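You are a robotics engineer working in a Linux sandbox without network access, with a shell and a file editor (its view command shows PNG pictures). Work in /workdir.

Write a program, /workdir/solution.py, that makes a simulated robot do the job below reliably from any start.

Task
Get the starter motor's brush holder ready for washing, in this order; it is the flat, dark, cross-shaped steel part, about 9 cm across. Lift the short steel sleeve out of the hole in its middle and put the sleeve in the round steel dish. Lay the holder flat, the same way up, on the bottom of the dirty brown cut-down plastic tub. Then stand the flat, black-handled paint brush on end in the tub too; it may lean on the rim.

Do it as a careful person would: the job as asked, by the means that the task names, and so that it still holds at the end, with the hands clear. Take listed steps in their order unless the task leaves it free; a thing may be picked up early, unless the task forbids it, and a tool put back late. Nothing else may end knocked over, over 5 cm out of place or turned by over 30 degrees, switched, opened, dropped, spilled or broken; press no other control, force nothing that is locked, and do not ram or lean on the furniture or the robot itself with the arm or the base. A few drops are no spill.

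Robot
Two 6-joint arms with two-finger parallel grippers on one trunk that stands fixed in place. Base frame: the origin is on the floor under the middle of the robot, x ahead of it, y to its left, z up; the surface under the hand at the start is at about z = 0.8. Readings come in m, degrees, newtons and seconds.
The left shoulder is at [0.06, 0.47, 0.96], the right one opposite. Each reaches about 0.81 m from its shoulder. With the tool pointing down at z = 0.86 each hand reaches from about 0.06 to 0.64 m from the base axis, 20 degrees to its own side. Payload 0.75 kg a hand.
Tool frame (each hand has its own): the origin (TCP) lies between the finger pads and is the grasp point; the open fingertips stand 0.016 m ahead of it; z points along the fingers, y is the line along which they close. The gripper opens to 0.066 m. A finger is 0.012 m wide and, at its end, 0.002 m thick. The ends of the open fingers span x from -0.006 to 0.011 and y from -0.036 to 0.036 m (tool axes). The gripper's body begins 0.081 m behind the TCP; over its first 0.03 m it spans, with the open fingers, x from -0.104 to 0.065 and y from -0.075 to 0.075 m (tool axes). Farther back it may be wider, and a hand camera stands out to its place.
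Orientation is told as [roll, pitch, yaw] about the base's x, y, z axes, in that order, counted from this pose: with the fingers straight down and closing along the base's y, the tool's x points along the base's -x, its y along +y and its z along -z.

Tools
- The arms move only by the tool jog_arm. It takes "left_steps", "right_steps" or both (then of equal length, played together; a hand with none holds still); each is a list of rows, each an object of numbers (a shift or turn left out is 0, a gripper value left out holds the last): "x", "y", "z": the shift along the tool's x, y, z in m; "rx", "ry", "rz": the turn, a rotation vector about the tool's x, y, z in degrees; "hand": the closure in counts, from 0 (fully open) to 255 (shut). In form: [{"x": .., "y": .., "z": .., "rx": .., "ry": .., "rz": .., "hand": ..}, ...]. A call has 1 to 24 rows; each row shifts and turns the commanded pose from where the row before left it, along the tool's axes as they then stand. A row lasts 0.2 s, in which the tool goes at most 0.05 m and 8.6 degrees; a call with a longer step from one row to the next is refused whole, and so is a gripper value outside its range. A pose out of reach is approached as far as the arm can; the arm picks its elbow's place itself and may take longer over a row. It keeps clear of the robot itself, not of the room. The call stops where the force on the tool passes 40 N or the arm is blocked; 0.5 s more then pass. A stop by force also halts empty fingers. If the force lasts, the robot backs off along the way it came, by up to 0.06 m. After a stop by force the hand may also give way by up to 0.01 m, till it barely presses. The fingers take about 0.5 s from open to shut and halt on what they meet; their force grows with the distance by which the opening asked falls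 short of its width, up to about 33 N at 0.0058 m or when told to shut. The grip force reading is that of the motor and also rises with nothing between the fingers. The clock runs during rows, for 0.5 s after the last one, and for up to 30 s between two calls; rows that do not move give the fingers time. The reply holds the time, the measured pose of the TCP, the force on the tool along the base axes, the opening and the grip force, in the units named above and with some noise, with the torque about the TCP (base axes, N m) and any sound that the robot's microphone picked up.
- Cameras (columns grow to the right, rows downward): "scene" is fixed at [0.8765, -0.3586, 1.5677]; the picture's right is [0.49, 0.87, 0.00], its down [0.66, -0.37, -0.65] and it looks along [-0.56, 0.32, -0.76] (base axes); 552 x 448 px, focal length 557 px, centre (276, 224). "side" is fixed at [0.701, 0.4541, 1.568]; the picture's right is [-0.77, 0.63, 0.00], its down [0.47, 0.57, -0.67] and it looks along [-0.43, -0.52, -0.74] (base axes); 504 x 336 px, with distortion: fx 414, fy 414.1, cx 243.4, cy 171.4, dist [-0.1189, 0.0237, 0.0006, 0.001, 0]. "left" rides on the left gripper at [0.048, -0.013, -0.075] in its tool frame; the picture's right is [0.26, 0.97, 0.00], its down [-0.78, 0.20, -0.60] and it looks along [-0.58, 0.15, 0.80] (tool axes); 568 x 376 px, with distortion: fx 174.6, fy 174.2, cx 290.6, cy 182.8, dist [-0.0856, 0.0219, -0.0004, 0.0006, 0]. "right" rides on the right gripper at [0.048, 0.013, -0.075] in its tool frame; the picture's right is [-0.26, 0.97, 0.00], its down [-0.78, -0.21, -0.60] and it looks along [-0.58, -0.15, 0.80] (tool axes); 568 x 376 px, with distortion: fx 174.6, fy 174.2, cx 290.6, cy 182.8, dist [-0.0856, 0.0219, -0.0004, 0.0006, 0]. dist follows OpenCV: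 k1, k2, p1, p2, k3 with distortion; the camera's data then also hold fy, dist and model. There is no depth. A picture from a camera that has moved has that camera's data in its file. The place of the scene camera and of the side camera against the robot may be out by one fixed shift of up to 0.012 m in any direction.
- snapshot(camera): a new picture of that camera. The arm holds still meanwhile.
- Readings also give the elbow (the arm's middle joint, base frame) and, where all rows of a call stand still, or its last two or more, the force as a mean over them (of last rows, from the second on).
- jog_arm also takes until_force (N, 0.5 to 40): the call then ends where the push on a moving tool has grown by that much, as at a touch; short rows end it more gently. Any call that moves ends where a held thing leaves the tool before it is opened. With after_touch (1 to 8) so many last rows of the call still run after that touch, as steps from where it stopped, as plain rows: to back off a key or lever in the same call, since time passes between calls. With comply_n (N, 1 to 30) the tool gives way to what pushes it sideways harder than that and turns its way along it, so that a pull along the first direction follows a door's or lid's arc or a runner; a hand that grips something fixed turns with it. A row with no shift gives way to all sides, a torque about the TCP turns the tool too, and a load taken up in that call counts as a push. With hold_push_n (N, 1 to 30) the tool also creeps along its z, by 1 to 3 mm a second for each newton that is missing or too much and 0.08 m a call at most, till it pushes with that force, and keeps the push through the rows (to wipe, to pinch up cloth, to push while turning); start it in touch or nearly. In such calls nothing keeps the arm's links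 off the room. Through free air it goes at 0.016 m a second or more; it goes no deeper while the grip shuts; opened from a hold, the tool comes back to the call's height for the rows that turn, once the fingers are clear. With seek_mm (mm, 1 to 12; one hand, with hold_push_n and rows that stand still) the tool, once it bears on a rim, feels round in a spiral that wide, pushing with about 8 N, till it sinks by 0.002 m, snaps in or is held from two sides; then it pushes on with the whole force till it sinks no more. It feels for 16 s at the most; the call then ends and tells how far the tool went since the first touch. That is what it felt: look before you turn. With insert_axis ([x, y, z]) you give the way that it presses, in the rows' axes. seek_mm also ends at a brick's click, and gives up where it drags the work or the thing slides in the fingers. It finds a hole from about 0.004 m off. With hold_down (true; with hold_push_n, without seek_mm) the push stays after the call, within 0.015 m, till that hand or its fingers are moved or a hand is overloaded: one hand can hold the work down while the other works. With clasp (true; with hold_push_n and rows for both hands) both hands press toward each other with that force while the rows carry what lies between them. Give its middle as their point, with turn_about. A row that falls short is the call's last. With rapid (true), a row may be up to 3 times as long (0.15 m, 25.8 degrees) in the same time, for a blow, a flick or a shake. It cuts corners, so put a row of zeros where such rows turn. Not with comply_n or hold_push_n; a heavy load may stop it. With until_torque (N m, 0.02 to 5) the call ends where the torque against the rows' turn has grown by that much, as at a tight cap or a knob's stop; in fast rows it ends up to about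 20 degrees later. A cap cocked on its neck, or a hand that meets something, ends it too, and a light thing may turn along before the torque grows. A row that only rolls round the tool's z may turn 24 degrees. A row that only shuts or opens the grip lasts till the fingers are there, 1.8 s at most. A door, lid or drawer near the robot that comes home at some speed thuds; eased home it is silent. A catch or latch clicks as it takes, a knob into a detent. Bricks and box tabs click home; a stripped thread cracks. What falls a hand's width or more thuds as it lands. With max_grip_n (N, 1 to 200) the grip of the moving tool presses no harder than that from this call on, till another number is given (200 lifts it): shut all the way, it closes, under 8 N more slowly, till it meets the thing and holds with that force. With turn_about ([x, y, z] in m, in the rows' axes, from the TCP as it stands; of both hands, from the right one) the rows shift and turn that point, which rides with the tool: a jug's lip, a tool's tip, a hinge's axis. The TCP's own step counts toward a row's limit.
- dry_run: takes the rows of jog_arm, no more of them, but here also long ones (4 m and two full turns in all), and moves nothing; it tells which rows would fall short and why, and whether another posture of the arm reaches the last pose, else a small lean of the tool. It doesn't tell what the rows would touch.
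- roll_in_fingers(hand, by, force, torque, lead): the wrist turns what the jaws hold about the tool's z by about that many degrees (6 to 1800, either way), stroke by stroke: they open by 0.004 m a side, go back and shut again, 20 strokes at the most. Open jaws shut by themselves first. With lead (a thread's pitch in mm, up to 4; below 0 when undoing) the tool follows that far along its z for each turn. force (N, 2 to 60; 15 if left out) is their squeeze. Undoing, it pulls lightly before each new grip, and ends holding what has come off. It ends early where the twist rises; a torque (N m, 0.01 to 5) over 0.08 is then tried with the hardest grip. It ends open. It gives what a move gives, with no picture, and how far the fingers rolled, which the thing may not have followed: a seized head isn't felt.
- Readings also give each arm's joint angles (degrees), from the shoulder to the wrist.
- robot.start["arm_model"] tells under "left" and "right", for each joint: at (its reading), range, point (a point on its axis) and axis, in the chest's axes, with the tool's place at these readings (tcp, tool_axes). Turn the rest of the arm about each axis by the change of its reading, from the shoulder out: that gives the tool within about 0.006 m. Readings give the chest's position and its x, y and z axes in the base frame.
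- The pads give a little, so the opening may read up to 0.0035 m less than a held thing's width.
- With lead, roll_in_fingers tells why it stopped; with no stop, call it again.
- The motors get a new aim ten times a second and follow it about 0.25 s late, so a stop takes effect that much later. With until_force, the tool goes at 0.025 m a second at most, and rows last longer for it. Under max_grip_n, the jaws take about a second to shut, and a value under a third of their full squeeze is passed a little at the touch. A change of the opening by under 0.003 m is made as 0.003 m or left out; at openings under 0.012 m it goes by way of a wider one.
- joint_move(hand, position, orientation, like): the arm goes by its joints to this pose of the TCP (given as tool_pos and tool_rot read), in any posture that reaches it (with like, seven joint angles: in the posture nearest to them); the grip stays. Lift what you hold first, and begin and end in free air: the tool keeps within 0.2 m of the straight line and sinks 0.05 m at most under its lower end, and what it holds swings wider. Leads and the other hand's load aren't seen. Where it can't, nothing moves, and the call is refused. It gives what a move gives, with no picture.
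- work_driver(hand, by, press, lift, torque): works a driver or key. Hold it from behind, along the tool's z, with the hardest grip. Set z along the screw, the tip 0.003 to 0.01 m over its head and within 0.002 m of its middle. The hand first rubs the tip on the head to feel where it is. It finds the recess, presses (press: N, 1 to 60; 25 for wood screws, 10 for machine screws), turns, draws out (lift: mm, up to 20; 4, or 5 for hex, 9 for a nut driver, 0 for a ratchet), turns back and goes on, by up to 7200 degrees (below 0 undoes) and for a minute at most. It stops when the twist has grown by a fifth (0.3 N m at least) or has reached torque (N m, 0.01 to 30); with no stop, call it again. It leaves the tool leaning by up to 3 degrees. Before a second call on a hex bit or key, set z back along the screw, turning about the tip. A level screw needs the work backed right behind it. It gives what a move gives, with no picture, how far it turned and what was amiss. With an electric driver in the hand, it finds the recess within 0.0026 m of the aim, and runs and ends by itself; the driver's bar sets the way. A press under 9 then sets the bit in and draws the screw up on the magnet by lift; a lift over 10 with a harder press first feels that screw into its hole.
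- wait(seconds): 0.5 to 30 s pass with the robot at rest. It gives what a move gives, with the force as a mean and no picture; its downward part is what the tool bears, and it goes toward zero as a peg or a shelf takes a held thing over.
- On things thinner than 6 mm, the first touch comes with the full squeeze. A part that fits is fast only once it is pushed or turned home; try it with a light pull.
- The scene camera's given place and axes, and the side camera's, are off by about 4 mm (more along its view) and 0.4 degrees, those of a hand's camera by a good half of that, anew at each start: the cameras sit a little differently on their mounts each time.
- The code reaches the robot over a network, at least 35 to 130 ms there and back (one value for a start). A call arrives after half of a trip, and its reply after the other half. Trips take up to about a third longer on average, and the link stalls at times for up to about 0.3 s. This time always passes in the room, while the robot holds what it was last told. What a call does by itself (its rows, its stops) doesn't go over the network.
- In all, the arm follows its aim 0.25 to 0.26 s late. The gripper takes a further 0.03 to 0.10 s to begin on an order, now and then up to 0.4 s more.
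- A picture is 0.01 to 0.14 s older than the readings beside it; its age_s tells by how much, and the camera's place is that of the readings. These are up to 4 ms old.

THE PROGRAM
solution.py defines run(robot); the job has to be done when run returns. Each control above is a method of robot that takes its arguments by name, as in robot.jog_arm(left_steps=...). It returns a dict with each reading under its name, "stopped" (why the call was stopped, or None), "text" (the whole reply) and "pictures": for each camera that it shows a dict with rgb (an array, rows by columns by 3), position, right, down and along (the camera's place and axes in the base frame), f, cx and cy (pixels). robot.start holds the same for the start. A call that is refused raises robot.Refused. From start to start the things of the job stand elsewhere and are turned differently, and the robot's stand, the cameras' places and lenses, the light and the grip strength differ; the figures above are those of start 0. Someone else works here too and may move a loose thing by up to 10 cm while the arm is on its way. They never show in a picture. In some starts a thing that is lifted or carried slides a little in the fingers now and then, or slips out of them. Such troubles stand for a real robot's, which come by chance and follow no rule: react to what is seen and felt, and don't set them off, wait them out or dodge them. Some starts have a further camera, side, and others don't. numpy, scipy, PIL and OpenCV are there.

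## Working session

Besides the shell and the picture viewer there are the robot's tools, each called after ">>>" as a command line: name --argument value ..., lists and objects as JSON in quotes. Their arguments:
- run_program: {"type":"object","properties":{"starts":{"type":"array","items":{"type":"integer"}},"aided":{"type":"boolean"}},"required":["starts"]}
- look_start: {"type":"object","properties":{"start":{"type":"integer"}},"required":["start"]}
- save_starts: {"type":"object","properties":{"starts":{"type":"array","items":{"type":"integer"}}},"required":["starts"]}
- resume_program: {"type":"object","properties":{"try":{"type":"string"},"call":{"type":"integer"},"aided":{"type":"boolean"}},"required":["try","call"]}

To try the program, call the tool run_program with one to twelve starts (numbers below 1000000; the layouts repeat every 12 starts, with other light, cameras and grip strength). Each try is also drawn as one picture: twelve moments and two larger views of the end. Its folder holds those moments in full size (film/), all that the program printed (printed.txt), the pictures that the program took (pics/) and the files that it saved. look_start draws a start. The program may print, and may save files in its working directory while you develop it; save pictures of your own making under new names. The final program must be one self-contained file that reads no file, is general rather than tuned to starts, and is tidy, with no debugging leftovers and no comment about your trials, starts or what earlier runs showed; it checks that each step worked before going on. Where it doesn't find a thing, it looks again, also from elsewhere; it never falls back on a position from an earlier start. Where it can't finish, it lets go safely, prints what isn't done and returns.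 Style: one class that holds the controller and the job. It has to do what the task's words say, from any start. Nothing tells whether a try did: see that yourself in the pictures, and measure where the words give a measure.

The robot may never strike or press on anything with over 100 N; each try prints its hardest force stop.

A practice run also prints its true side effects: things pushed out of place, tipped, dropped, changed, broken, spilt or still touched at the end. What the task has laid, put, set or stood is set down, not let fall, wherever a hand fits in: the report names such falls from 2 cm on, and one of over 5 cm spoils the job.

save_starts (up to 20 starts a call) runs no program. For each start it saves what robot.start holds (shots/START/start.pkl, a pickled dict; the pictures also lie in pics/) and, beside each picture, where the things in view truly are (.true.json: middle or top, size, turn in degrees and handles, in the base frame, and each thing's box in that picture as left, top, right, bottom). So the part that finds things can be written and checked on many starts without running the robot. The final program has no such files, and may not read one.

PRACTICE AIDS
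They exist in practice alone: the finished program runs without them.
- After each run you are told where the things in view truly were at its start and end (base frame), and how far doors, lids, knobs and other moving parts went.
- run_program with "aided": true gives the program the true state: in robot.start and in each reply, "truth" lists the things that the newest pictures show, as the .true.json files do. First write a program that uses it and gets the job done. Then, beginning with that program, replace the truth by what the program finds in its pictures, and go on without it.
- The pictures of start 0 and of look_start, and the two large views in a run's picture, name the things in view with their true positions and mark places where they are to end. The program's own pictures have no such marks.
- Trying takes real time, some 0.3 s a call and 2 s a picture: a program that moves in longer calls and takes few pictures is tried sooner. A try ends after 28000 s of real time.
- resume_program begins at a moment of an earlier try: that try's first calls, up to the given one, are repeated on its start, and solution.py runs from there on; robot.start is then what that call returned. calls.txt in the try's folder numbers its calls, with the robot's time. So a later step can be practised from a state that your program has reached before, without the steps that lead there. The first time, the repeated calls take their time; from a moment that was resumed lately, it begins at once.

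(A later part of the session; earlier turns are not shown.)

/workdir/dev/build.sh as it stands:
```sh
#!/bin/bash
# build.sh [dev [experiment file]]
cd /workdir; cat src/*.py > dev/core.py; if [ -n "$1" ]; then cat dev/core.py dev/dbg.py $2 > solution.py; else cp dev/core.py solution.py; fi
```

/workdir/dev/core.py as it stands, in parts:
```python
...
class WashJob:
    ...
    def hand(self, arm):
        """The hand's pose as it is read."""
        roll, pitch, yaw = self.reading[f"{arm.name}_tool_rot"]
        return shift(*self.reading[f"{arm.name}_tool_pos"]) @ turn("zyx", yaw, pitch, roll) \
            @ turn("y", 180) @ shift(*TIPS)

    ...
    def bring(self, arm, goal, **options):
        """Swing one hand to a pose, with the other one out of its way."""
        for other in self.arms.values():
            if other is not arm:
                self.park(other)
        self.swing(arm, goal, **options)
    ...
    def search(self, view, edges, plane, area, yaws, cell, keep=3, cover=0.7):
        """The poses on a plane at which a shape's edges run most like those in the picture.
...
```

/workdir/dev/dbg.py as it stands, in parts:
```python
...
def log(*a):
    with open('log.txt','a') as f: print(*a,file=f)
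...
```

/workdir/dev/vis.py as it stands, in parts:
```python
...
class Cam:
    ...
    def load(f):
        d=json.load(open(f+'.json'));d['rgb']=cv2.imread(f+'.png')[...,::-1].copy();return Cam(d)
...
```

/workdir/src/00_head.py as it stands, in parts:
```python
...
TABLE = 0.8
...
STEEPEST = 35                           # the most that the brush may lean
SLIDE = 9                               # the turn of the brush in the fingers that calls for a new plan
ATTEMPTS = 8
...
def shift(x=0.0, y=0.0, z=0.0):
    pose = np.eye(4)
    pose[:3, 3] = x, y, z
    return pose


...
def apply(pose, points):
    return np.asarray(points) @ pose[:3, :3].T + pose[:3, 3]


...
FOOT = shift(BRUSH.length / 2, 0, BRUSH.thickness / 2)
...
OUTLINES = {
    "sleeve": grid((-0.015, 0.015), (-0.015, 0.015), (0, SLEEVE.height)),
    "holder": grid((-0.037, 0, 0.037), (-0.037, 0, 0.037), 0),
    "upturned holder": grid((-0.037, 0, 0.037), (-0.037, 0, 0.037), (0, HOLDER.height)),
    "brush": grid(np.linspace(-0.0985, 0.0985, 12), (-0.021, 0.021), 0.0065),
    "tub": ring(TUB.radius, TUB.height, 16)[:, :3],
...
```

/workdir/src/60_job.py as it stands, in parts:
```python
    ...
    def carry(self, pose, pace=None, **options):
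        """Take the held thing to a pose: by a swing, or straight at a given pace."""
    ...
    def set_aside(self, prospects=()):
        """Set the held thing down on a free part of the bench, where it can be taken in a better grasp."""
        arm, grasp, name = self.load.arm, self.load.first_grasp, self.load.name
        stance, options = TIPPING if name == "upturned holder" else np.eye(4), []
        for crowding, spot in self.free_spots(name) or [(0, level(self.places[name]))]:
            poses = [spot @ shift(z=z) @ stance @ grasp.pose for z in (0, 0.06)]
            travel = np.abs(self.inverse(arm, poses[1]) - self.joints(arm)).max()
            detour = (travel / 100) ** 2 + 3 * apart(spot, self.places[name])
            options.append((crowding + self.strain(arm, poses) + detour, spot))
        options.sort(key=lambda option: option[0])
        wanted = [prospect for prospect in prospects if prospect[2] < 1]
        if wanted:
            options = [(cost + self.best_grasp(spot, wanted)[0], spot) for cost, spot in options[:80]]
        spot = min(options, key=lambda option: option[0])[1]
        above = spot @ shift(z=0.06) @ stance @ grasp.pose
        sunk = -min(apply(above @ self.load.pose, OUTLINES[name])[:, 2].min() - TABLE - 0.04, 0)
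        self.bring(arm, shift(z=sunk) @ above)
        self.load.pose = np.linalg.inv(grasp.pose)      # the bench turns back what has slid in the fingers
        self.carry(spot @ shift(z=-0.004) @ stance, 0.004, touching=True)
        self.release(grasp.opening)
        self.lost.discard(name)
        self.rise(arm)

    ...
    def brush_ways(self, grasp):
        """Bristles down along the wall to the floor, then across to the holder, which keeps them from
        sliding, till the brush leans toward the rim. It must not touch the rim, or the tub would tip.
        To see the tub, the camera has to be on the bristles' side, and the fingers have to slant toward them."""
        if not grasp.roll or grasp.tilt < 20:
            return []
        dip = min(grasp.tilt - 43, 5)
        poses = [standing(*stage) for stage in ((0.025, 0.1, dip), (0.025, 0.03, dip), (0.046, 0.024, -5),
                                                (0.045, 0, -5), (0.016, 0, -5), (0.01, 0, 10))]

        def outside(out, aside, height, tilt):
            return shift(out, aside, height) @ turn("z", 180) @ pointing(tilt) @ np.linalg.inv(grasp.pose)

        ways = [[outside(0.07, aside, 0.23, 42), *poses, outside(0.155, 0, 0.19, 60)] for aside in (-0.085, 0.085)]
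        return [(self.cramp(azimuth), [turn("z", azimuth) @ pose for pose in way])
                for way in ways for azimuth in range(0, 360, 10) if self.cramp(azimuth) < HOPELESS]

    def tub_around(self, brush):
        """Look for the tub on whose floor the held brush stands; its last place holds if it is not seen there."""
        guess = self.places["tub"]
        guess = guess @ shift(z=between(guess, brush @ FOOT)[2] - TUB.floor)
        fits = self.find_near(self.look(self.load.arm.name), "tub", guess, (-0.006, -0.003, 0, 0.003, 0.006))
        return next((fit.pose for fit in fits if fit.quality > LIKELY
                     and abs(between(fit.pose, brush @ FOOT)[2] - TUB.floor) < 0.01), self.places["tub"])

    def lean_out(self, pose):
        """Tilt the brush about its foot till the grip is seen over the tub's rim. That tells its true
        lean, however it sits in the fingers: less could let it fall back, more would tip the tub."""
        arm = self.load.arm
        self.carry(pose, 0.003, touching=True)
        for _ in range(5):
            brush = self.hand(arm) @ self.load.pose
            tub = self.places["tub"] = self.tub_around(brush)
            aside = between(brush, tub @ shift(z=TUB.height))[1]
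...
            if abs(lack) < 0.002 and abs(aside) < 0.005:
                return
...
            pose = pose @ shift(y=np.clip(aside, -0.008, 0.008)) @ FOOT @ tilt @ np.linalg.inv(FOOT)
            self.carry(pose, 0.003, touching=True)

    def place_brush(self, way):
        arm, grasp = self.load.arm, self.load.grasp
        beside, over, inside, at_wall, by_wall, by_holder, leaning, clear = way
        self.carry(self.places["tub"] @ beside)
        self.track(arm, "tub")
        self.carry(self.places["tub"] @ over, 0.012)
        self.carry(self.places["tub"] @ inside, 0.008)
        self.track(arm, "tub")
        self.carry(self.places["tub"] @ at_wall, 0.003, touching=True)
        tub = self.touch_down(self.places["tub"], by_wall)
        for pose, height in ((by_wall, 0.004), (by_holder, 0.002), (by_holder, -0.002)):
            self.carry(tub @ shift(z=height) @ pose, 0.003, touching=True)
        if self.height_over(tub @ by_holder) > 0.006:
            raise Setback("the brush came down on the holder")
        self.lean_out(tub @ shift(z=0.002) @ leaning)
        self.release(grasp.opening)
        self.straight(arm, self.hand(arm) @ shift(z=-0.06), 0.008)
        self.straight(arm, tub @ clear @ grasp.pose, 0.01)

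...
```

```bash
cd /workdir; python - <<'E'
def sub(f,a,b):
    s=open(f).read();assert s.count(a)==1,(f,a,s.count(a));open(f,'w').write(s.replace(a,b))
f='src/60_job.py'
sub(f,'''        spot = min(options, key=lambda option: option[0])[1]
        above = spot @ shift(z=0.06) @ stance @ grasp.pose
        sunk = -min(apply(above @ self.load.pose, OUTLINES[name])[:, 2].min() - TABLE - 0.04, 0)
        self.bring(arm, shift(z=sunk) @ above)
        self.load.pose = np.linalg.inv(grasp.pose)      # the bench turns back what has slid in the fingers
        self.carry(spot @ shift(z=-0.004) @ stance, 0.004, touching=True)
''','''        down = min(options, key=lambda option: option[0])[1] @ shift(z=-0.004) @ stance
        # A brush that droops in the fingers comes down on its foot first, and the bench turns it back.
        droop = (down @ FOOT - down @ grasp.pose @ self.load.pose @ FOOT)[:3, 3]
        stages = [shift(*droop) @ down, down] if droop[2] > 0.005 else [down]
        self.bring(arm, shift(z=0.064) @ stages[0] @ grasp.pose)
        self.load.grasp, self.load.pose = grasp, np.linalg.inv(grasp.pose)
        for stage in stages:
            self.carry(stage, 0.004, touching=True)
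''')
E
dev/build.sh dev; cat dev/sm.sh
```

```text
#!/bin/bash
# sm.sh run-prefix : one line per try
for d in /workdir/runs/$1_*; do echo "$(basename $d): $(grep -E "SETBACK|PLAN|STANDING" $d/log.txt | sed -E 's/ +/ /g; s/SETBACK the /!/; s/was stopped.*/stop/; s/PLAN (.)[a-z]* (.)[a-z]* side [0-9]* tilt ([-0-9]*) flip (.) pick ([0-9.]*) place ([0-9.inf]*)/\1\2\3f\4(\5,\6)/; s/ STANDING lean ([0-9]*)[0-9.]* q ([0-9.]*).*/L\1q\2/' | uniq -c | sed -E 's/^ *1 //; s/^ *([0-9]+) /\1x/' | tr '\n' ';' | cut -c1-${2:-400})"; done
```

>>> run_program --starts '[166,130,140,116]' --aided true

```text
start 166: the program ran to its end; ended at 205 s after 104 calls; force stops 0; side effects: none; picture: runs/048_start166/film.png
truly, at the start (base frame, m): keeper sleeve middle [0.41, -0.05, 0.809], turned -90.0 degrees; dish top [0.448, 0.187, 0.814], turned 129.0 degrees; brush holder middle [0.41, -0.05, 0.806], turned -90.0 degrees; wash tub top [0.518, -0.106, 0.804], turned 1.0 degrees; paint brush middle [0.418, -0.274, 0.806], turned 32.0 degrees; cut-down tub middle [0.518, -0.106, 0.837], turned 1.0 degrees; steel parts dish middle [0.448, 0.187, 0.821], turned 129.0 degrees
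truly, at the end (base frame, m): keeper sleeve middle [0.448, 0.186, 0.823], turned -60.0 degrees; dish top [0.448, 0.187, 0.814], turned 129.0 degrees; brush holder middle [0.564, -0.083, 0.81], turned -88.0 degrees; wash tub top [0.553, -0.092, 0.804], turned 2.0 degrees; paint brush middle [0.523, -0.135, 0.899], turned 71.0 degrees; cut-down tub middle [0.553, -0.092, 0.837], turned 2.0 degrees; steel parts dish middle [0.448, 0.187, 0.821], turned 129.0 degrees
truly, parts that move: centre plate turns from 0 (shut) to 360 (open) degrees: 0 at the start, 0 to 0 on the way, 0 at the end; shift fork turns from 0 (shut) to 22 (open) degrees: -0 at the start, -0 to -0 on the way, -0 at the end; drive pinion slides from 0 (shut) to 15 (open) mm: -0 at the start, -0 to -0 on the way, -0 at the end; tester switch turns from -18 (shut) to 18 (open) degrees: -17.9 at the start, -17.9 to -17.9 on the way, -17.9 at the end; spring coil slides from 0 (shut) to 5 (open) mm: 0 at the start, 0 to 0 on the way, 0 at the end
Setback: the brush has to be taken in another grasp.

start 130: the program ran to its end; ended at 204 s after 105 calls; force stops 0; side effects: none; picture: runs/048_start130/film.png
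truly, at the start (base frame, m): keeper sleeve middle [0.41, -0.05, 0.809], turned -90.0 degrees; dish top [0.448, 0.187, 0.814], turned 129.0 degrees; brush holder middle [0.41, -0.05, 0.806], turned -90.0 degrees; wash tub top [0.518, -0.106, 0.804], turned 1.0 degrees; paint brush middle [0.419, -0.274, 0.806], turned 32.0 degrees; cut-down tub middle [0.518, -0.106, 0.837], turned 1.0 degrees; steel parts dish middle [0.448, 0.187, 0.821], turned 129.0 degrees; scrap of emery cloth middle [0.662, -0.215, 0.806], its own corners [[0.646, -0.172, 0.805], [0.642, -0.257, 0.807], [0.679, -0.258, 0.806], [0.682, -0.174, 0.807]], 94% lying open
truly, at the end (base frame, m): keeper sleeve middle [0.448, 0.185, 0.823], turned -61.0 degrees; dish top [0.448, 0.187, 0.814], turned 129.0 degrees; brush holder middle [0.549, -0.087, 0.81], turned -81.0 degrees; wash tub top [0.54, -0.1, 0.804], turned 1.0 degrees; paint brush middle [0.519, -0.147, 0.898], turned 85.0 degrees; cut-down tub middle [0.54, -0.1, 0.837], turned 1.0 degrees; steel parts dish middle [0.448, 0.187, 0.821], turned 129.0 degrees
truly, parts that move: centre plate turns from 0 (shut) to 360 (open) degrees: 0 at the start, 0 to 0 on the way, 0 at the end; shift fork turns from 0 (shut) to 22 (open) degrees: -0 at the start, -0 to -0 on the way, -0 at the end; drive pinion slides from 0 (shut) to 15 (open) mm: -0 at the start, -0 to -0 on the way, -0 at the end; spring coil slides from 0 (shut) to 5 (open) mm: 0 at the start, 0 to 0 on the way, 0 at the end
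Setback: the brush has to be taken in another grasp.

start 140: the program ran to its end; ended at 185 s after 96 calls; force stops 0; side effects: none; picture: runs/048_start140/film.png
truly, at the start (base frame, m): keeper sleeve middle [0.46, 0.0, 0.809], turned -90.0 degrees; dish top [0.525, 0.21, 0.814], turned -122.0 degrees; brush holder middle [0.46, 0.0, 0.806], turned -90.0 degrees; paint brush middle [0.469, -0.268, 0.806], turned -174.0 degrees; cut-down tub middle [0.584, -0.056, 0.837], turned -9.0 degrees; steel parts dish middle [0.525, 0.21, 0.821], turned -122.0 degrees
truly, at the end (base frame, m): keeper sleeve middle [0.525, 0.207, 0.823], turned -56.0 degrees; dish top [0.525, 0.21, 0.814], turned -122.0 degrees; brush holder middle [0.591, -0.034, 0.81], turned -143.0 degrees; paint brush middle [0.566, -0.091, 0.901], turned 71.0 degrees; cut-down tub middle [0.586, -0.046, 0.837], turned -12.0 degrees; steel parts dish middle [0.525, 0.21, 0.821], turned -122.0 degrees
truly, parts that move: centre plate turns from 0 (shut) to 360 (open) degrees: 0 at the start, 0 to 0 on the way, 0 at the end; shift fork turns from 0 (shut) to 22 (open) degrees: -0 at the start, -0 to -0 on the way, -0 at the end; drive pinion slides from 0 (shut) to 15 (open) mm: -0 at the start, -0 to -0 on the way, -0 at the end; spring coil slides from 0 (shut) to 5 (open) mm: 0 at the start, 0 to 0 on the way, 0 at the end
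Setback: the brush has to be taken in another grasp.

start 116: the program ran to its end; ended at 158 s after 83 calls; force stops 0; side effects: none; picture: runs/048_start116/film.png
truly, at the start (base frame, m): keeper sleeve middle [0.46, 0.0, 0.809], turned -90.0 degrees; dish top [0.525, 0.21, 0.814], turned -122.0 degrees; brush holder middle [0.46, 0.0, 0.806], turned -90.0 degrees; wash tub top [0.584, -0.056, 0.804], turned -9.0 degrees; paint brush middle [0.469, -0.269, 0.806], turned -174.0 degrees; cut-down tub middle [0.584, -0.056, 0.837], turned -9.0 degrees; steel parts dish middle [0.525, 0.21, 0.821], turned -122.0 degrees; scrap of emery cloth middle [0.712, -0.165, 0.806], its own corners [[0.696, -0.122, 0.805], [0.692, -0.207, 0.807], [0.729, -0.208, 0.806], [0.732, -0.124, 0.807]], 94% lying open
truly, at the end (base frame, m): keeper sleeve middle [0.525, 0.209, 0.823], turned -56.0 degrees; dish top [0.525, 0.21, 0.814], turned -122.0 degrees; brush holder middle [0.594, -0.041, 0.81], turned -76.0 degrees; wash tub top [0.585, -0.053, 0.804], turned -17.0 degrees; paint brush middle [0.559, -0.098, 0.899], turned 69.0 degrees; cut-down tub middle [0.585, -0.053, 0.837], turned -17.0 degrees; steel parts dish middle [0.525, 0.21, 0.821], turned -122.0 degrees
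truly, parts that move: centre plate turns from 0 (shut) to 360 (open) degrees: 0 at the start, 0 to 0 on the way, 0 at the end; shift fork turns from 0 (shut) to 22 (open) degrees: -0 at the start, -0 to -0 on the way, -0 at the end; drive pinion slides from 0 (shut) to 15 (open) mm: -0 at the start, -0 to -0 on the way, -0 at the end; spring coil slides from 0 (shut) to 5 (open) mm: 0 at the start, 0 to 0 on the way, 0 at the end
```

```bash
cd /workdir; dev/sm.sh 048; for s in 166 130; do echo == $s; awk '/ATTEMPT brush/{n++} n>=2' runs/048_start$s/log.txt | grep -v -E "TRUE holder|look" | sed -n '/SEAT/,$p' | sed -E 's/ w 0.0.*//; s/ +/ /g' | cut -c1-150 | head -64; done
```

```text
048_start116: sl28f0(0.05,0.01);hr30f1(0.47,0.00);br26f1(1.59,0.53);L13q1.43;
048_start130: sl28f0(0.07,0.01);hr26f1(0.01,0.01);br17f0(0.07,inf);!brush has to be taken in another grasp;br35f1(0.24,0.00);L18q1.44;
048_start140: sl28f0(0.09,0.01);hr30f1(0.36,0.00);br17f1(0.24,inf);!brush has to be taken in another grasp;br35f1(0.01,0.00);L11q1.22;
048_start166: sl20f0(0.10,0.00);hr26f1(0.01,0.00);br17f0(0.07,inf);!brush has to be taken in another grasp;br35f1(0.25,0.00);L27q1.38;
== 166
 SEAT tilt 35 [-0. 0. -0. -0. 0. -0.]
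 find tub r0.03 1.75 [522.9 -87.6 826. ] yaw -0.3 slope 7.1 next [0.86, 0.83] 0.1s
 NOTE foot r 147.0 z 68.3 az -84 lean -15.4 | centre err [-10.9 -2.2 -1.8] lean err -7.4
 TRUE brush [0.528, -0.115, 1.015] yaw 179.0 tilt 90 z [0.917, 1.114]
 79 straight r t159 at [ 533. -121. 1062.] err [-0. -2.7 -2.9] [-0.2 0.1 0.6] q [ 26. 18. 77. 40. 49. -47.] F [-17.8, -9.8, -5.6]
 TRUE brush [0.519, -0.106, 0.95] yaw 148.0 tilt 90 z [0.851, 1.048]
 80 straight r t162 at [ 528. -114. 996.] err [-2.1 -2.9 0.9] [-0.5 -0.1 -0. ] q [ 27. 20. 86. 48. 40. -59.] F [3.6, 1.0, 6.7]
 SEAT tilt 35 [-0. 0. -0. -0. 0. -0.]
 find tub r0.03 1.55 [515.7 -95.1 811.4] yaw -0.3 slope 6.8 next [1.02, 0.95] 0.1s
 NOTE foot r 17.5 z 45.1 az -120 lean -7.6 | centre err [-0.8 -0.2 -3.3] lean err -7.6
 TRUE brush [0.496, -0.13, 0.926] yaw 69.0 tilt 92 z [0.828, 1.025]
 82 straight r t166 at [ 506. -141. 973.] err [-2.2 0.5 -0.8] [-0. 0.4 -0.1] q [ 25. 16. 99. 62. 35. -75.] F [17.8, 8.1, -1.7]
 NOTE foot r 47.7 z 23.1 az -122 lean -5.4 | centre err [ 3.1 -4.2 -0.8] lean err -7.4
 TRUE brush [0.496, -0.127, 0.903] yaw 68.0 tilt 93 z [0.804, 1.001]
 83 straight r t169 at [ 507. -139. 949.] err [ 0.2 -0.7 4. ] [ 0. -0.3 -0.3] q [ 25. 18. 101. 68. 33. -83.] F [3.6, -0.6, 7.7]
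 NOTE foot r 44.9 z -1.0 az -118 lean -4.7 | centre err [ 6.4 -7.3 -1.8] lean err -7.7
 TRUE brush [0.495, -0.126, 0.906] yaw 79.0 tilt 93 z [0.807, 1.005]
 84 straight r t170 at [ 506. -138. 952.] err [-0.9 0.3 -1.1] [ 0. -0.1 0.5] q [ 26. 18. 101. 67. 33. -81.] F [0.3, -0.7, -9.7]
 NOTE foot r 45.1 z 1.8 az -122 lean -4.9 | centre err [ 5.8 -7.3 -2.1] lean err -7.9
 TRUE brush [0.509, -0.101, 0.907] yaw 80.0 tilt 93 z [0.808, 1.006]
 TRUE tub [0.529, -0.092, 0.837] yaw -5.0 tilt 0 z [0.8, 0.874]
 85 straight r t173 at [ 520. -113. 954.] err [-1.9 -0.3 0.8] [-0.2 -0.3 0.6] q [ 28. 22. 95. 64. 33. -75.] F [-15.3, -9.2, -0.5]
 NOTE foot r 16.9 z 1.7 az -130 lean -4.7 | centre err [14.1 2.6 -3.2] lean err -7.7
 TRUE brush [0.511, -0.1, 0.905] yaw 76.0 tilt 93 z [0.806, 1.004]
 TRUE tub [0.531, -0.091, 0.837] yaw -5.0 tilt 0 z [0.8, 0.874]
 86 straight r t175 at [ 522. -112. 951.] err [-0.2 0.4 2.2] [ 0.1 -0.1 0.4] q [ 28. 22. 94. 64. 32. -76.] F [-15.3, -8.6, 2.7]
 NOTE foot r 15.5 z -0.9 az -125 lean -4.9 | centre err [15.9 3.2 -3.8] lean err -7.9
 TRUE brush [0.491, -0.112, 0.902] yaw 68.0 tilt 107 z [0.806, 0.998]
 TRUE tub [0.524, -0.083, 0.837] yaw -4.0 tilt 0 z [0.8, 0.874]
 87 straight r t178 at [ 505. -138. 948.] err [-1.8 1. -1.7] [-0.1 0.2 0. ] q [ 24. 19. 111. 108. 37. -122.] F [16.3, 7.5, -6.6]
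 NOTE foot r 10.9 z -1.0 az -130 lean 9.8 | centre err [17.7 6.1 -1.9] lean err -7.2
 find tub r0.03 1.88 [536.8 -93.4 810.6] yaw -0.4 slope 5.8 next [1.18] 0.1s
 GRIP ok seen 51/139a18 true 55/140a15 L16 f17 z2 t0
 TRUE brush [0.5, -0.115, 0.904] yaw 70.0 tilt 107 z [0.807, 1.0]
 TRUE tub [0.527, -0.083, 0.837] yaw -3.0 tilt 0 z [0.8, 0.874]
 89 straight r t180 at [ 513. -140. 950.] err [-1.7 0.3 0.3] [-0.2 -0.4 0.7] q [ 23. 20. 109. 105. 37. -119.] F [-14.9, -4.3, 2.0]
 NOTE foot r 25.1 z 1.1 az -150 lean 10.1 | centre err [-1.2 3.2 -2. ] lean err -6.9
 find tub r0.03 1.87 [539.9 -92.2 811.7] yaw -0.4 slope 5.8 next [1.2] 0.1s
 GRIP ok seen 49/140a13 true 53/142a8 L16 f14 z3 t0
 TRUE brush [0.507, -0.114, 0.904] yaw 69.0 tilt 105 z [0.807, 1.001]
 TRUE tub [0.533, -0.084, 0.837] yaw -2.0 tilt 0 z [0.8, 0.874]
 91 straight r t182 at [ 520. -139. 951.] err [-3.1 3.1 1.5] [-0.2 -0.4 0.6] q [ 23. 21. 106. 101. 36. -114.] F [-14.6, -5.4, 0.8]
 NOTE foot r 24.4 z 0.7 az -142 lean 8.7 | centre err [ 1.5 0.7 -2. ] lean err -6.3
 find tub r0.03 1.87 [545.2 -92.2 812. ] yaw -0.4 slope 6.0 next [1.22] 0.1s
 GRIP ok seen 47/141a12 true 50/143a8 L14 f15 z3 t0
 TRUE brush [0.516, -0.118, 0.905] yaw 70.0 tilt 105 z [0.808, 1.002]
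 TRUE tub [0.54, -0.087, 0.837] yaw -1.0 tilt 0 z [0.8, 0.874]
 93 straight r t184 at [ 529. -142. 952.] err [-1.9 3.3 3.6] [-0.5 -0.5 0.4] q [ 22. 22. 104. 98. 37. -112.] F [-16.5, -4.8, 2.4]
 NOTE foot r 24.9 z 2.2 az -131 lean 8.4 | centre err [ 2.3 -1.2 -1.4] lean err -6.6
 find tub r0.03 1.90 [551.6 -94.1 812.6] yaw -0.4 slope 6.1 next [1.06] 0.1s
 GRIP ok seen 46/142a10 true 49/144a6 L15 f14 z4 t0
 TRUE brush [0.522, -0.121, 0.905] yaw 70.0 tilt 105 z [0.808, 1.002]
 TRUE tub [0.546, -0.09, 0.837] yaw 0.0 tilt 0 z [0.8, 0.874]
 95 straight r t187 at [ 535. -146. 952.] err [-2.7 3.5 4.2] [-0.4 -0.6 0.6] q [ 21. 22. 103. 96. 38. -111.] F [-16.2, -4.1, 3.4]
 NOTE foot r 26.4 z 1.6 az -129 lean 8.2 | centre err [ 2.2 -2.6 -2. ] lean err -6.8
 find tub r0.03 1.90 [558.1 -96.9 812.8] yaw -0.4 slope 6.1 next [1.09] 0.1s
 GRIP ok seen 47/142a10 true 49/144a6 L15 f14 z4 t0
 TRUE brush [0.529, -0.124, 0.904] yaw 71.0 tilt 105 z [0.807, 1.002]
 TRUE tub [0.553, -0.092, 0.837] yaw 1.0 tilt 0 z [0.8, 0.874]
 97 straight r t189 at [ 541. -149. 952.] err [-3.6 3.5 4.7] [-0.3 -0.7 0.8] q [ 21. 23. 102. 95. 38. -109.] F [-16.0, -3.9, 4.1]
 NOTE foot r 27.4 z 1.2 az -129 lean 7.8 | centre err [ 2.1 -2.1 -1.2] lean err -7.2
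 TRUE brush [0.523, -0.135, 0.899] yaw 71.0 tilt 110 z [0.802, 0.995]
 99 grip 0.040 r t192 at [ 540. -148. 951.] err [-1.2 0.8 -0.7] [-0.1 -0.1 0.2] q [ 21. 23. 102. 95. 38. -109.] F [9.2, 3.4, -2.1]
100 straight r t195 at [ 514. -194. 977.] err [-0.7 2.5 1.3] [-0.2 -0.5 0.3] q [ 15. 14. 110. 92. 43. -109.] F [15.2, 5.4, -3.8]
== 130
 SEAT tilt 35 [-0. 0. -0. -0. 0. -0.]
 find tub r0.03 1.87 [519. -89.6 830.5] yaw -0.6 slope 7.1 next [0.74, 0.7] 0.1s
 NOTE foot r 150.6 z 63.3 az -76 lean -15.9 | centre err [-4.3 3.4 2.1] lean err -0.9
 TRUE brush [0.523, -0.126, 1.012] yaw -101.0 tilt 83 z [0.913, 1.11]
 80 straight r t158 at [ 529. -124. 1067.] err [ 0.2 -2.8 -2.2] [0. 0.2 0.1] q [ 24. 20. 73. 46. 57. -59.] F [22.1, 8.4, 4.7]
 TRUE brush [0.516, -0.115, 0.945] yaw -100.0 tilt 83 z [0.847, 1.044]
 81 straight r t161 at [ 525. -115. 1001.] err [-0.5 -1.4 0.8] [-0.2 0.4 -0.3] q [ 25. 23. 82. 52. 49. -69.] F [3.9, 0.1, 4.9]
 SEAT tilt 35 [-0. 0. -0. -0. 0. -0.]
 find tub r0.03 1.48 [511.4 -97.2 815.6] yaw -0.6 slope 6.5 next [0.97, 0.96] 0.1s
 NOTE foot r 17.2 z 45.2 az -98 lean -7.8 | centre err [4.2 4.6 1.7] lean err -0.8
 TRUE brush [0.496, -0.142, 0.921] yaw -95.0 tilt 86 z [0.822, 1.02]
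 TRUE tub [0.511, -0.112, 0.837] yaw 0.0 tilt 0 z [0.8, 0.874]
 83 straight r t166 at [ 508. -145. 976.] err [-0.1 0.3 -1.4] [-0. 0.1 -0.3] q [ 22. 19. 95. 63. 46. -84.] F [18.7, 7.8, -1.6]
 NOTE foot r 46.2 z 22.6 az -109 lean -5.1 | centre err [ 2.3 -5.1 3.7] lean err -1.1
 TRUE brush [0.495, -0.138, 0.902] yaw -95.0 tilt 86 z [0.803, 1.001]
 84 straight r t169 at [ 508. -141. 958.] err [0.8 0.7 8.7] [ 0.1 -1.1 -0.4] q [ 22. 20. 97. 68. 43. -90.] F [5.7, 0.6, 9.8]
 NOTE foot r 41.3 z 3.5 az -108 lean -3.9 | centre err [ 4.7 -6.6 3.7] lean err 0.1
 TRUE brush [0.492, -0.14, 0.905] yaw -103.0 tilt 85 z [0.806, 1.003]
 TRUE tub [0.508, -0.115, 0.837] yaw 0.0 tilt 0 z [0.8, 0.874]
 85 straight r t170 at [ 506. -143. 960.] err [-1.6 -0.2 -1.9] [-0. -0.4 0.3] q [ 22. 20. 97. 66. 44. -88.] F [-2.1, 0.0, -9.0]
 NOTE foot r 44.9 z 5.8 az -113 lean -4.6 | centre err [ 1.7 -9. 2.9] lean err 0.4
 TRUE brush [0.502, -0.112, 0.908] yaw -105.0 tilt 85 z [0.809, 1.006]
 TRUE tub [0.515, -0.105, 0.837] yaw -3.0 tilt 0 z [0.8, 0.874]
 86 straight r t173 at [ 516. -115. 963.] err [-1.8 -0.2 0.5] [-0.3 -0.4 0.4] q [ 25. 23. 91. 64. 43. -83.] F [-15.8, -8.7, -0.6]
 NOTE foot r 15.9 z 6.1 az -121 lean -4.6 | centre err [8.2 0.6 0.3] lean err 0.4
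 TRUE brush [0.505, -0.111, 0.906] yaw -96.0 tilt 85 z [0.807, 1.005]
 TRUE tub [0.518, -0.103, 0.837] yaw -2.0 tilt 0 z [0.8, 0.874]
 87 straight r t175 at [ 517. -114. 961.] err [-0.1 0.3 3. ] [ 0.1 -0.6 -0.2] q [ 25. 23. 91. 64. 42. -84.] F [-4.4, -3.3, 4.7]
 NOTE foot r 13.8 z 4.6 az -111 lean -4.4 | centre err [10.3 2.3 0.8] lean err 0.6
 TRUE brush [0.489, -0.124, 0.905] yaw 72.0 tilt 100 z [0.806, 1.003]
 88 straight r t178 at [ 505. -143. 961.] err [-1.6 0.1 2.7] [-0.1 -0.3 -0.3] q [ 20. 21. 106. 96. 48. -117.] F [14.3, 5.9, -3.0]
 NOTE foot r 9.4 z 8.5 az -120 lean 10.3 | centre err [18. -3.6 4.4] lean err 0.3
 find tub r0.03 1.81 [ 527.2 -107.4 816.1] yaw -0.6 slope 6.0 next [1.13, 1.04] 0.1s
 GRIP ok seen 37/146a20 true 42/144a20 L9 f21 z2 t0
 TRUE brush [0.489, -0.13, 0.902] yaw 78.0 tilt 105 z [0.805, 0.999]
 TRUE tub [0.519, -0.101, 0.837] yaw -3.0 tilt 0 z [0.8, 0.875]
 90 straight r t180 at [ 507. -156. 958.] err [-2.4 1. 3.7] [-0.2 -0.7 0.3] q [ 17. 23. 108. 103. 53. -125.] F [2.3, 2.7, 7.3]
 NOTE foot r 15.0 z 7.4 az 176 lean 16.2 | centre err [6.5 3.8 3.9] lean err 1.2
 find tub r0.03 1.85 [ 531.8 -110.4 817. ] yaw -0.7 slope 5.6 next [1.02, 0.96] 0.1s
 GRIP ok seen 44/143a18 true 51/141a19 L13 f19 z1 t0
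 TRUE brush [0.494, -0.133, 0.901] yaw 82.0 tilt 107 z [0.804, 0.998]
 TRUE tub [0.521, -0.101, 0.837] yaw -2.0 tilt 0 z [0.8, 0.874]
 92 straight r t182 at [ 512. -160. 957.] err [-3.3 2.9 4.9] [-0.5 -0.7 0.5] q [ 16. 24. 108. 104. 55. -127.] F [-13.4, -2.1, 6.5]
 NOTE foot r 13.9 z 7.2 az 166 lean 17.8 | centre err [5.7 6.2 3.9] lean err 0.8
 find tub r0.03 1.67 [ 534.5 -110.4 817.4] yaw -0.7 slope 5.5 next [1.02, 0.93] 0.1s
 GRIP ok seen 47/142a15 true 52/139a16 L15 f16 z0 t0
 TRUE brush [0.501, -0.135, 0.901] yaw 84.0 tilt 107 z [0.804, 0.998]
 TRUE tub [0.527, -0.1, 0.837] yaw -2.0 tilt 0 z [0.8, 0.874]
 94 straight r t185 at [ 520. -163. 957.] err [-3.2 2.8 5.3] [-0.3 -0.9 1. ] q [ 16. 25. 106. 104. 56. -126.] F [-15.1, -3.4, 4.8]
 NOTE foot r 9.3 z 7.1 az 173 lean 18.3 | centre err [8.9 6.2 3.5] lean err 1.3
 find tub r0.03 1.75 [ 540.7 -109.3 818. ] yaw -0.7 slope 5.6 next [0.95, 0.84] 0.1s
 GRIP ok seen 49/142a13 true 54/139a14 L15 f17 z0 t0
 TRUE brush [0.51, -0.136, 0.901] yaw 84.0 tilt 107 z [0.804, 0.998]
 TRUE tub [0.532, -0.1, 0.837] yaw -1.0 tilt 0 z [0.8, 0.874]
 96 straight r t187 at [ 529. -163. 958.] err [-2.7 3.3 6. ] [-0.2 -1.1 1.1] q [ 15. 26. 104. 102. 55. -123.] F [-16.6, -4.2, 5.5]
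 NOTE foot r 7.5 z 6.9 az -167 lean 17.1 | centre err [7.5 6. 4. ] lean err 0.1
 find tub r0.03 1.77 [ 546. -108.5 818.9] yaw -0.7 slope 5.6 next [1.03, 0.95] 0.1s
 GRIP ok seen 48/142a9 true 53/139a10 L16 f15 z0 t0
 TRUE brush [0.519, -0.137, 0.901] yaw 84.0 tilt 107 z [0.804, 0.998]
 TRUE tub [0.54, -0.1, 0.837] yaw 1.0 tilt 0 z [0.8, 0.874]
 98 straight r t189 at [ 537. -164. 958.] err [-2.8 2.8 5.7] [-0.3 -1.1 0.9] q [ 15. 27. 101. 99. 54. -120.] F [-16.6, -3.8, 5.0]
 NOTE foot r 7.8 z 5.5 az -128 lean 16.2 | centre err [9.3 4.1 3. ] lean err -0.8
 TRUE brush [0.519, -0.147, 0.898] yaw 85.0 tilt 111 z [0.802, 0.994]
100 grip 0.040 r t192 at [ 536. -164. 957.] err [-1.3 0.1 -0.4] [-0.2 0. 0.2] q [ 15. 27. 102. 99. 54. -120.] F [3.8, 1.7, -1.4]
```

```bash
cd /workdir; cat > dev/t_drag.py <<'E'
import glob,re,sys,numpy as np
for d in sorted(glob.glob('/workdir/runs/0[2-9]*_start*')):
    r=d.split('/')[-1][:3]
    if r<sys.argv[1]: continue
    try: L=open(d+'/log.txt').read().split('\n')
    except: continue
    s=int(d.split('start')[1]);tub=None;marks={};A=[];Q=[];az=None
    for l in L:
        m=re.search(r'TRUE tub \[(\S+), (\S+),',l)
        if m: tub=np.array([float(m[1]),float(m[2])])*1e3;marks.setdefault('start',tub)
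        if l.startswith('ATTEMPT brush'): marks.setdefault('brush',tub)
        if 'GRIP' in l: marks.setdefault('lean',tub);A.append(re.search(r'a(-?\d+) true',l)[1])
        m=re.search(r'straight .* q \[(.*?)\]',l)
        if m: q=[float(x) for x in m[1].split()]
        if 'NOTE' in l and 'lean' not in marks: Q.append(q);az=int(re.search(r'az (-?\d+)',l)[1]) if len(Q)==3 else az
        m=re.search(r'TRUE brush.*tilt (\d+)',l)
        if m: t=int(m[1])
    if 'lean' in marks and len(Q)>2:
        n=lambda a,b:round(float(np.hypot(*(a-b))))
        print(r,s,f'[{s%12}]','holder',n(marks['brush'],marks['start']),'across',n(marks['lean'],marks['brush']),'lean',n(tub,marks['lean']),'total',n(tub,marks['start']),'az',az,'q3 %d>%d q4 %d'%(Q[1][3],Q[-1][3],Q[-1][4]),'aside',','.join(A),'end',abs(t-90))
E
python dev/t_drag.py 035 | sort -k3,3 -s
```

```text
036 144 [0] holder 0 across 7 lean 0 total 7 az -114 q3 38>95 q4 35 aside 2,1 end 19
035 130 [10] holder 3 across 9 lean 25 total 21 az -110 q3 54>95 q4 49 aside 22,17,13,12 end 28
036 130 [10] holder 6 across 3 lean 28 total 23 az -110 q3 53>97 q4 47 aside 22,20,15,16,15 end 29
040 130 [10] holder 0 across 10 lean 28 total 28 az -111 q3 52>95 q4 47 aside 21,18,17,17,16 end 29
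045 118 [10] holder 5 across 4 lean 19 total 25 az -103 q3 54>83 q4 59 aside 15,13,10,7,5 end 22
047 166 [10] holder 4 across 90 lean 17 total 108 az -91 q3 37>135 q4 53 aside 3,18,21,-14,-11,13,7,2 end 9
048 130 [10] holder 0 across 3 lean 22 total 23 az -109 q3 52>96 q4 48 aside 20,18,15,13,9 end 21
048 166 [10] holder 4 across 19 lean 30 total 38 az -122 q3 48>108 q4 37 aside 18,13,12,10,10 end 20
035 119 [11] holder 2 across 2 lean 0 total 4 az -170 q3 -39>-81 q4 43 aside 1,-0 end 14
036 119 [11] holder 2 across 4 lean 1 total 6 az -158 q3 -31>-87 q4 32 aside 2,2,-0 end 59
040 119 [11] holder 0 across 6 lean 5 total 12 az -169 q3 -39>-80 q4 45 aside 6,2 end 18
041 131 [11] holder 0 across 7 lean 2 total 9 az -160 q3 -31>-88 q4 33 aside 3,1,0 end 17
035 121 [1] holder 2 across 6 lean 0 total 8 az -100 q3 48>94 q4 58 aside 4,1,1 end 16
036 121 [1] holder 9 across 6 lean 0 total 14 az 171 q3 -43>-83 q4 62 aside 2,1 end 11
045 109 [1] holder 0 across 3 lean 0 total 3 az -98 q3 52>99 q4 60 aside 6,3 end 16
045 110 [2] holder 0 across 8 lean 0 total 8 az -161 q3 -42>-106 q4 33 aside -10,-4 end 18
035 135 [3] holder 0 across 6 lean 0 total 6 az -111 q3 35>93 q4 33 aside 0,-0,-0 end 14
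036 135 [3] holder 0 across 2 lean 0 total 2 az -111 q3 35>96 q4 33 aside 1,0 end 15
045 123 [3] holder 3 across 2 lean 0 total 5 az -170 q3 -46>-86 q4 45 aside 4,2 end 18
040 124 [4] holder 0 across 3 lean 2 total 4 az -158 q3 -34>-84 q4 33 aside 3,-0 end 19
045 112 [4] holder 3 across 1 lean 0 total 4 az -150 q3 -20>-94 q4 21 aside 0,-2 end 14
035 126 [6] holder 0 across 3 lean 0 total 3 az -102 q3 46>81 q4 45 aside -1,-1,-0 end 15
036 126 [6] holder 0 across 7 lean 0 total 7 az -100 q3 46>84 q4 46 aside 1,0 end 17
035 140 [8] holder 4 across 16 lean 13 total 14 az -160 q3 -23>-137 q4 42 aside 1,2 end 14
036 128 [8] holder 0 across 11 lean 0 total 11 az -118 q3 29>115 q4 35 aside 3,2 end 14
036 140 [8] holder 3 across 17 lean 2 total 22 az -176 q3 -27>-113 q4 46 aside 5,2,0 end 42
040 128 [8] holder 0 across 8 lean 0 total 8 az -121 q3 29>117 q4 37 aside 8,1 end 13
040 140 [8] holder 0 across 12 lean 0 total 12 az -169 q3 -28>-115 q4 47 aside 2,3 end 14
045 116 [8] holder 0 across 8 lean 0 total 8 az -160 q3 -22>-136 q4 42 aside 6,2 end 15
048 116 [8] holder 0 across 2 lean 2 total 3 az -120 q3 31>117 q4 36 aside 7,6,4 end 19
048 140 [8] holder 0 across 9 lean 0 total 9 az -109 q3 39>85 q4 41 aside 2,2 end 13
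040 117 [9] holder 0 across 6 lean 0 total 6 az -169 q3 -33>-83 q4 36 aside 10,5 end 13
```

```bash
cd /workdir; python - <<'E'
def sub(f,a,b):
    s=open(f).read();assert s.count(a)==1,(f,a,s.count(a));open(f,'w').write(s.replace(a,b))
f='src/60_job.py'
sub('src/00_head.py','SLIDE = 9 ','SLIDE = 7 ')
sub(f,'''        for _ in range(5):
            brush = self.hand(arm) @ self.load.pose
''','''        for leeway in (0.006, 0.006, 0.004, 0, 0, 0):       # steering it sideways for longer would drag the tub
            brush = self.hand(arm) @ self.load.pose
''')
sub(f,'''            if abs(lack) < 0.002 and abs(aside) < 0.005:
''','''            if abs(lack) < 0.002 and (abs(aside) < 0.005 or not leeway):
''')
sub(f,'''np.clip(aside, -0.008, 0.008)''','''np.clip(aside, -leeway, leeway)''')
sub(f,'''(0.01, 0, 10))]''','''(0.011, 0, 4))]''')
sub(f,'''        for pose, height in ((by_wall, 0.004), (by_holder, 0.002), (by_holder, -0.002)):
            self.carry(tub @ shift(z=height) @ pose, 0.003, touching=True)
''','''        self.carry(tub @ shift(z=0.004) @ by_wall, 0.003, touching=True)
        tub = shift(*(self.tub_around(self.hand(arm) @ self.load.pose) - tub)[:2, 3]) @ tub
        for height in (0.002, -0.002):
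            self.carry(tub @ shift(z=height) @ by_holder, 0.003, touching=True)
''')
E
dev/build.sh dev; sed -n '/def brush_ways/,/def stands_up/p' src/60_job.py
```

```text
    def brush_ways(self, grasp):
        """Bristles down along the wall to the floor, then across to the holder, which keeps them from
        sliding, till the brush leans toward the rim. It must not touch the rim, or the tub would tip.
        To see the tub, the camera has to be on the bristles' side, and the fingers have to slant toward them."""
        if not grasp.roll or grasp.tilt < 20:
            return []
        dip = min(grasp.tilt - 43, 5)
        poses = [standing(*stage) for stage in ((0.025, 0.1, dip), (0.025, 0.03, dip), (0.046, 0.024, -5),
                                                (0.045, 0, -5), (0.016, 0, -5), (0.011, 0, 4))]

        def outside(out, aside, height, tilt):
            return shift(out, aside, height) @ turn("z", 180) @ pointing(tilt) @ np.linalg.inv(grasp.pose)

        ways = [[outside(0.07, aside, 0.23, 42), *poses, outside(0.155, 0, 0.19, 60)] for aside in (-0.085, 0.085)]
        return [(self.cramp(azimuth), [turn("z", azimuth) @ pose for pose in way])
                for way in ways for azimuth in range(0, 360, 10) if self.cramp(azimuth) < HOPELESS]

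    def tub_around(self, brush):
        """Look for the tub on whose floor the held brush stands; its last place holds if it is not seen there."""
        guess = self.places["tub"]
        guess = guess @ shift(z=between(guess, brush @ FOOT)[2] - TUB.floor)
        fits = self.find_near(self.look(self.load.arm.name), "tub", guess, (-0.006, -0.003, 0, 0.003, 0.006))
        return next((fit.pose for fit in fits if fit.quality > LIKELY
                     and abs(between(fit.pose, brush @ FOOT)[2] - TUB.floor) < 0.01), self.places["tub"])

    def lean_out(self, pose):
        """Tilt the brush about its foot till the grip is seen over the tub's rim. That tells its true
        lean, however it sits in the fingers: less could let it fall back, more would tip the tub."""
        arm = self.load.arm
        self.carry(pose, 0.003, touching=True)
        for leeway in (0.006, 0.006, 0.004, 0, 0, 0):       # steering it sideways for longer would drag the tub
            brush = self.hand(arm) @ self.load.pose
            tub = self.places["tub"] = self.tub_around(brush)
            aside = between(brush, tub @ shift(z=TUB.height))[1]
            lack = GRIP_OUT - np.hypot(*between(tub, brush @ shift(y=aside) @ GRIP)[:2])
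            if abs(lack) < 0.002 and (abs(aside) < 0.005 or not leeway):
                return
            tilt = turn("y", np.clip(np.degrees(lack / apart(FOOT, GRIP)), -5, 5))
            pose = pose @ shift(y=np.clip(aside, -leeway, leeway)) @ FOOT @ tilt @ np.linalg.inv(FOOT)
            self.carry(pose, 0.003, touching=True)

    def place_brush(self, way):
        arm, grasp = self.load.arm, self.load.grasp
        beside, over, inside, at_wall, by_wall, by_holder, leaning, clear = way
        self.carry(self.places["tub"] @ beside)
        self.track(arm, "tub")
        self.carry(self.places["tub"] @ over, 0.012)
        self.carry(self.places["tub"] @ inside, 0.008)
        self.track(arm, "tub")
        self.carry(self.places["tub"] @ at_wall, 0.003, touching=True)
        tub = self.touch_down(self.places["tub"], by_wall)
        self.carry(tub @ shift(z=0.004) @ by_wall, 0.003, touching=True)
        tub = shift(*(self.tub_around(self.hand(arm) @ self.load.pose) - tub)[:2, 3]) @ tub
        for height in (0.002, -0.002):
            self.carry(tub @ shift(z=height) @ by_holder, 0.003, touching=True)
        if self.height_over(tub @ by_holder) > 0.006:
            raise Setback("the brush came down on the holder")
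        self.lean_out(tub @ shift(z=0.002) @ leaning)
        self.release(grasp.opening)
        self.straight(arm, self.hand(arm) @ shift(z=-0.06), 0.008)
        self.straight(arm, tub @ clear @ grasp.pose, 0.01)

    @staticmethod
    def stands_up(pose):
```

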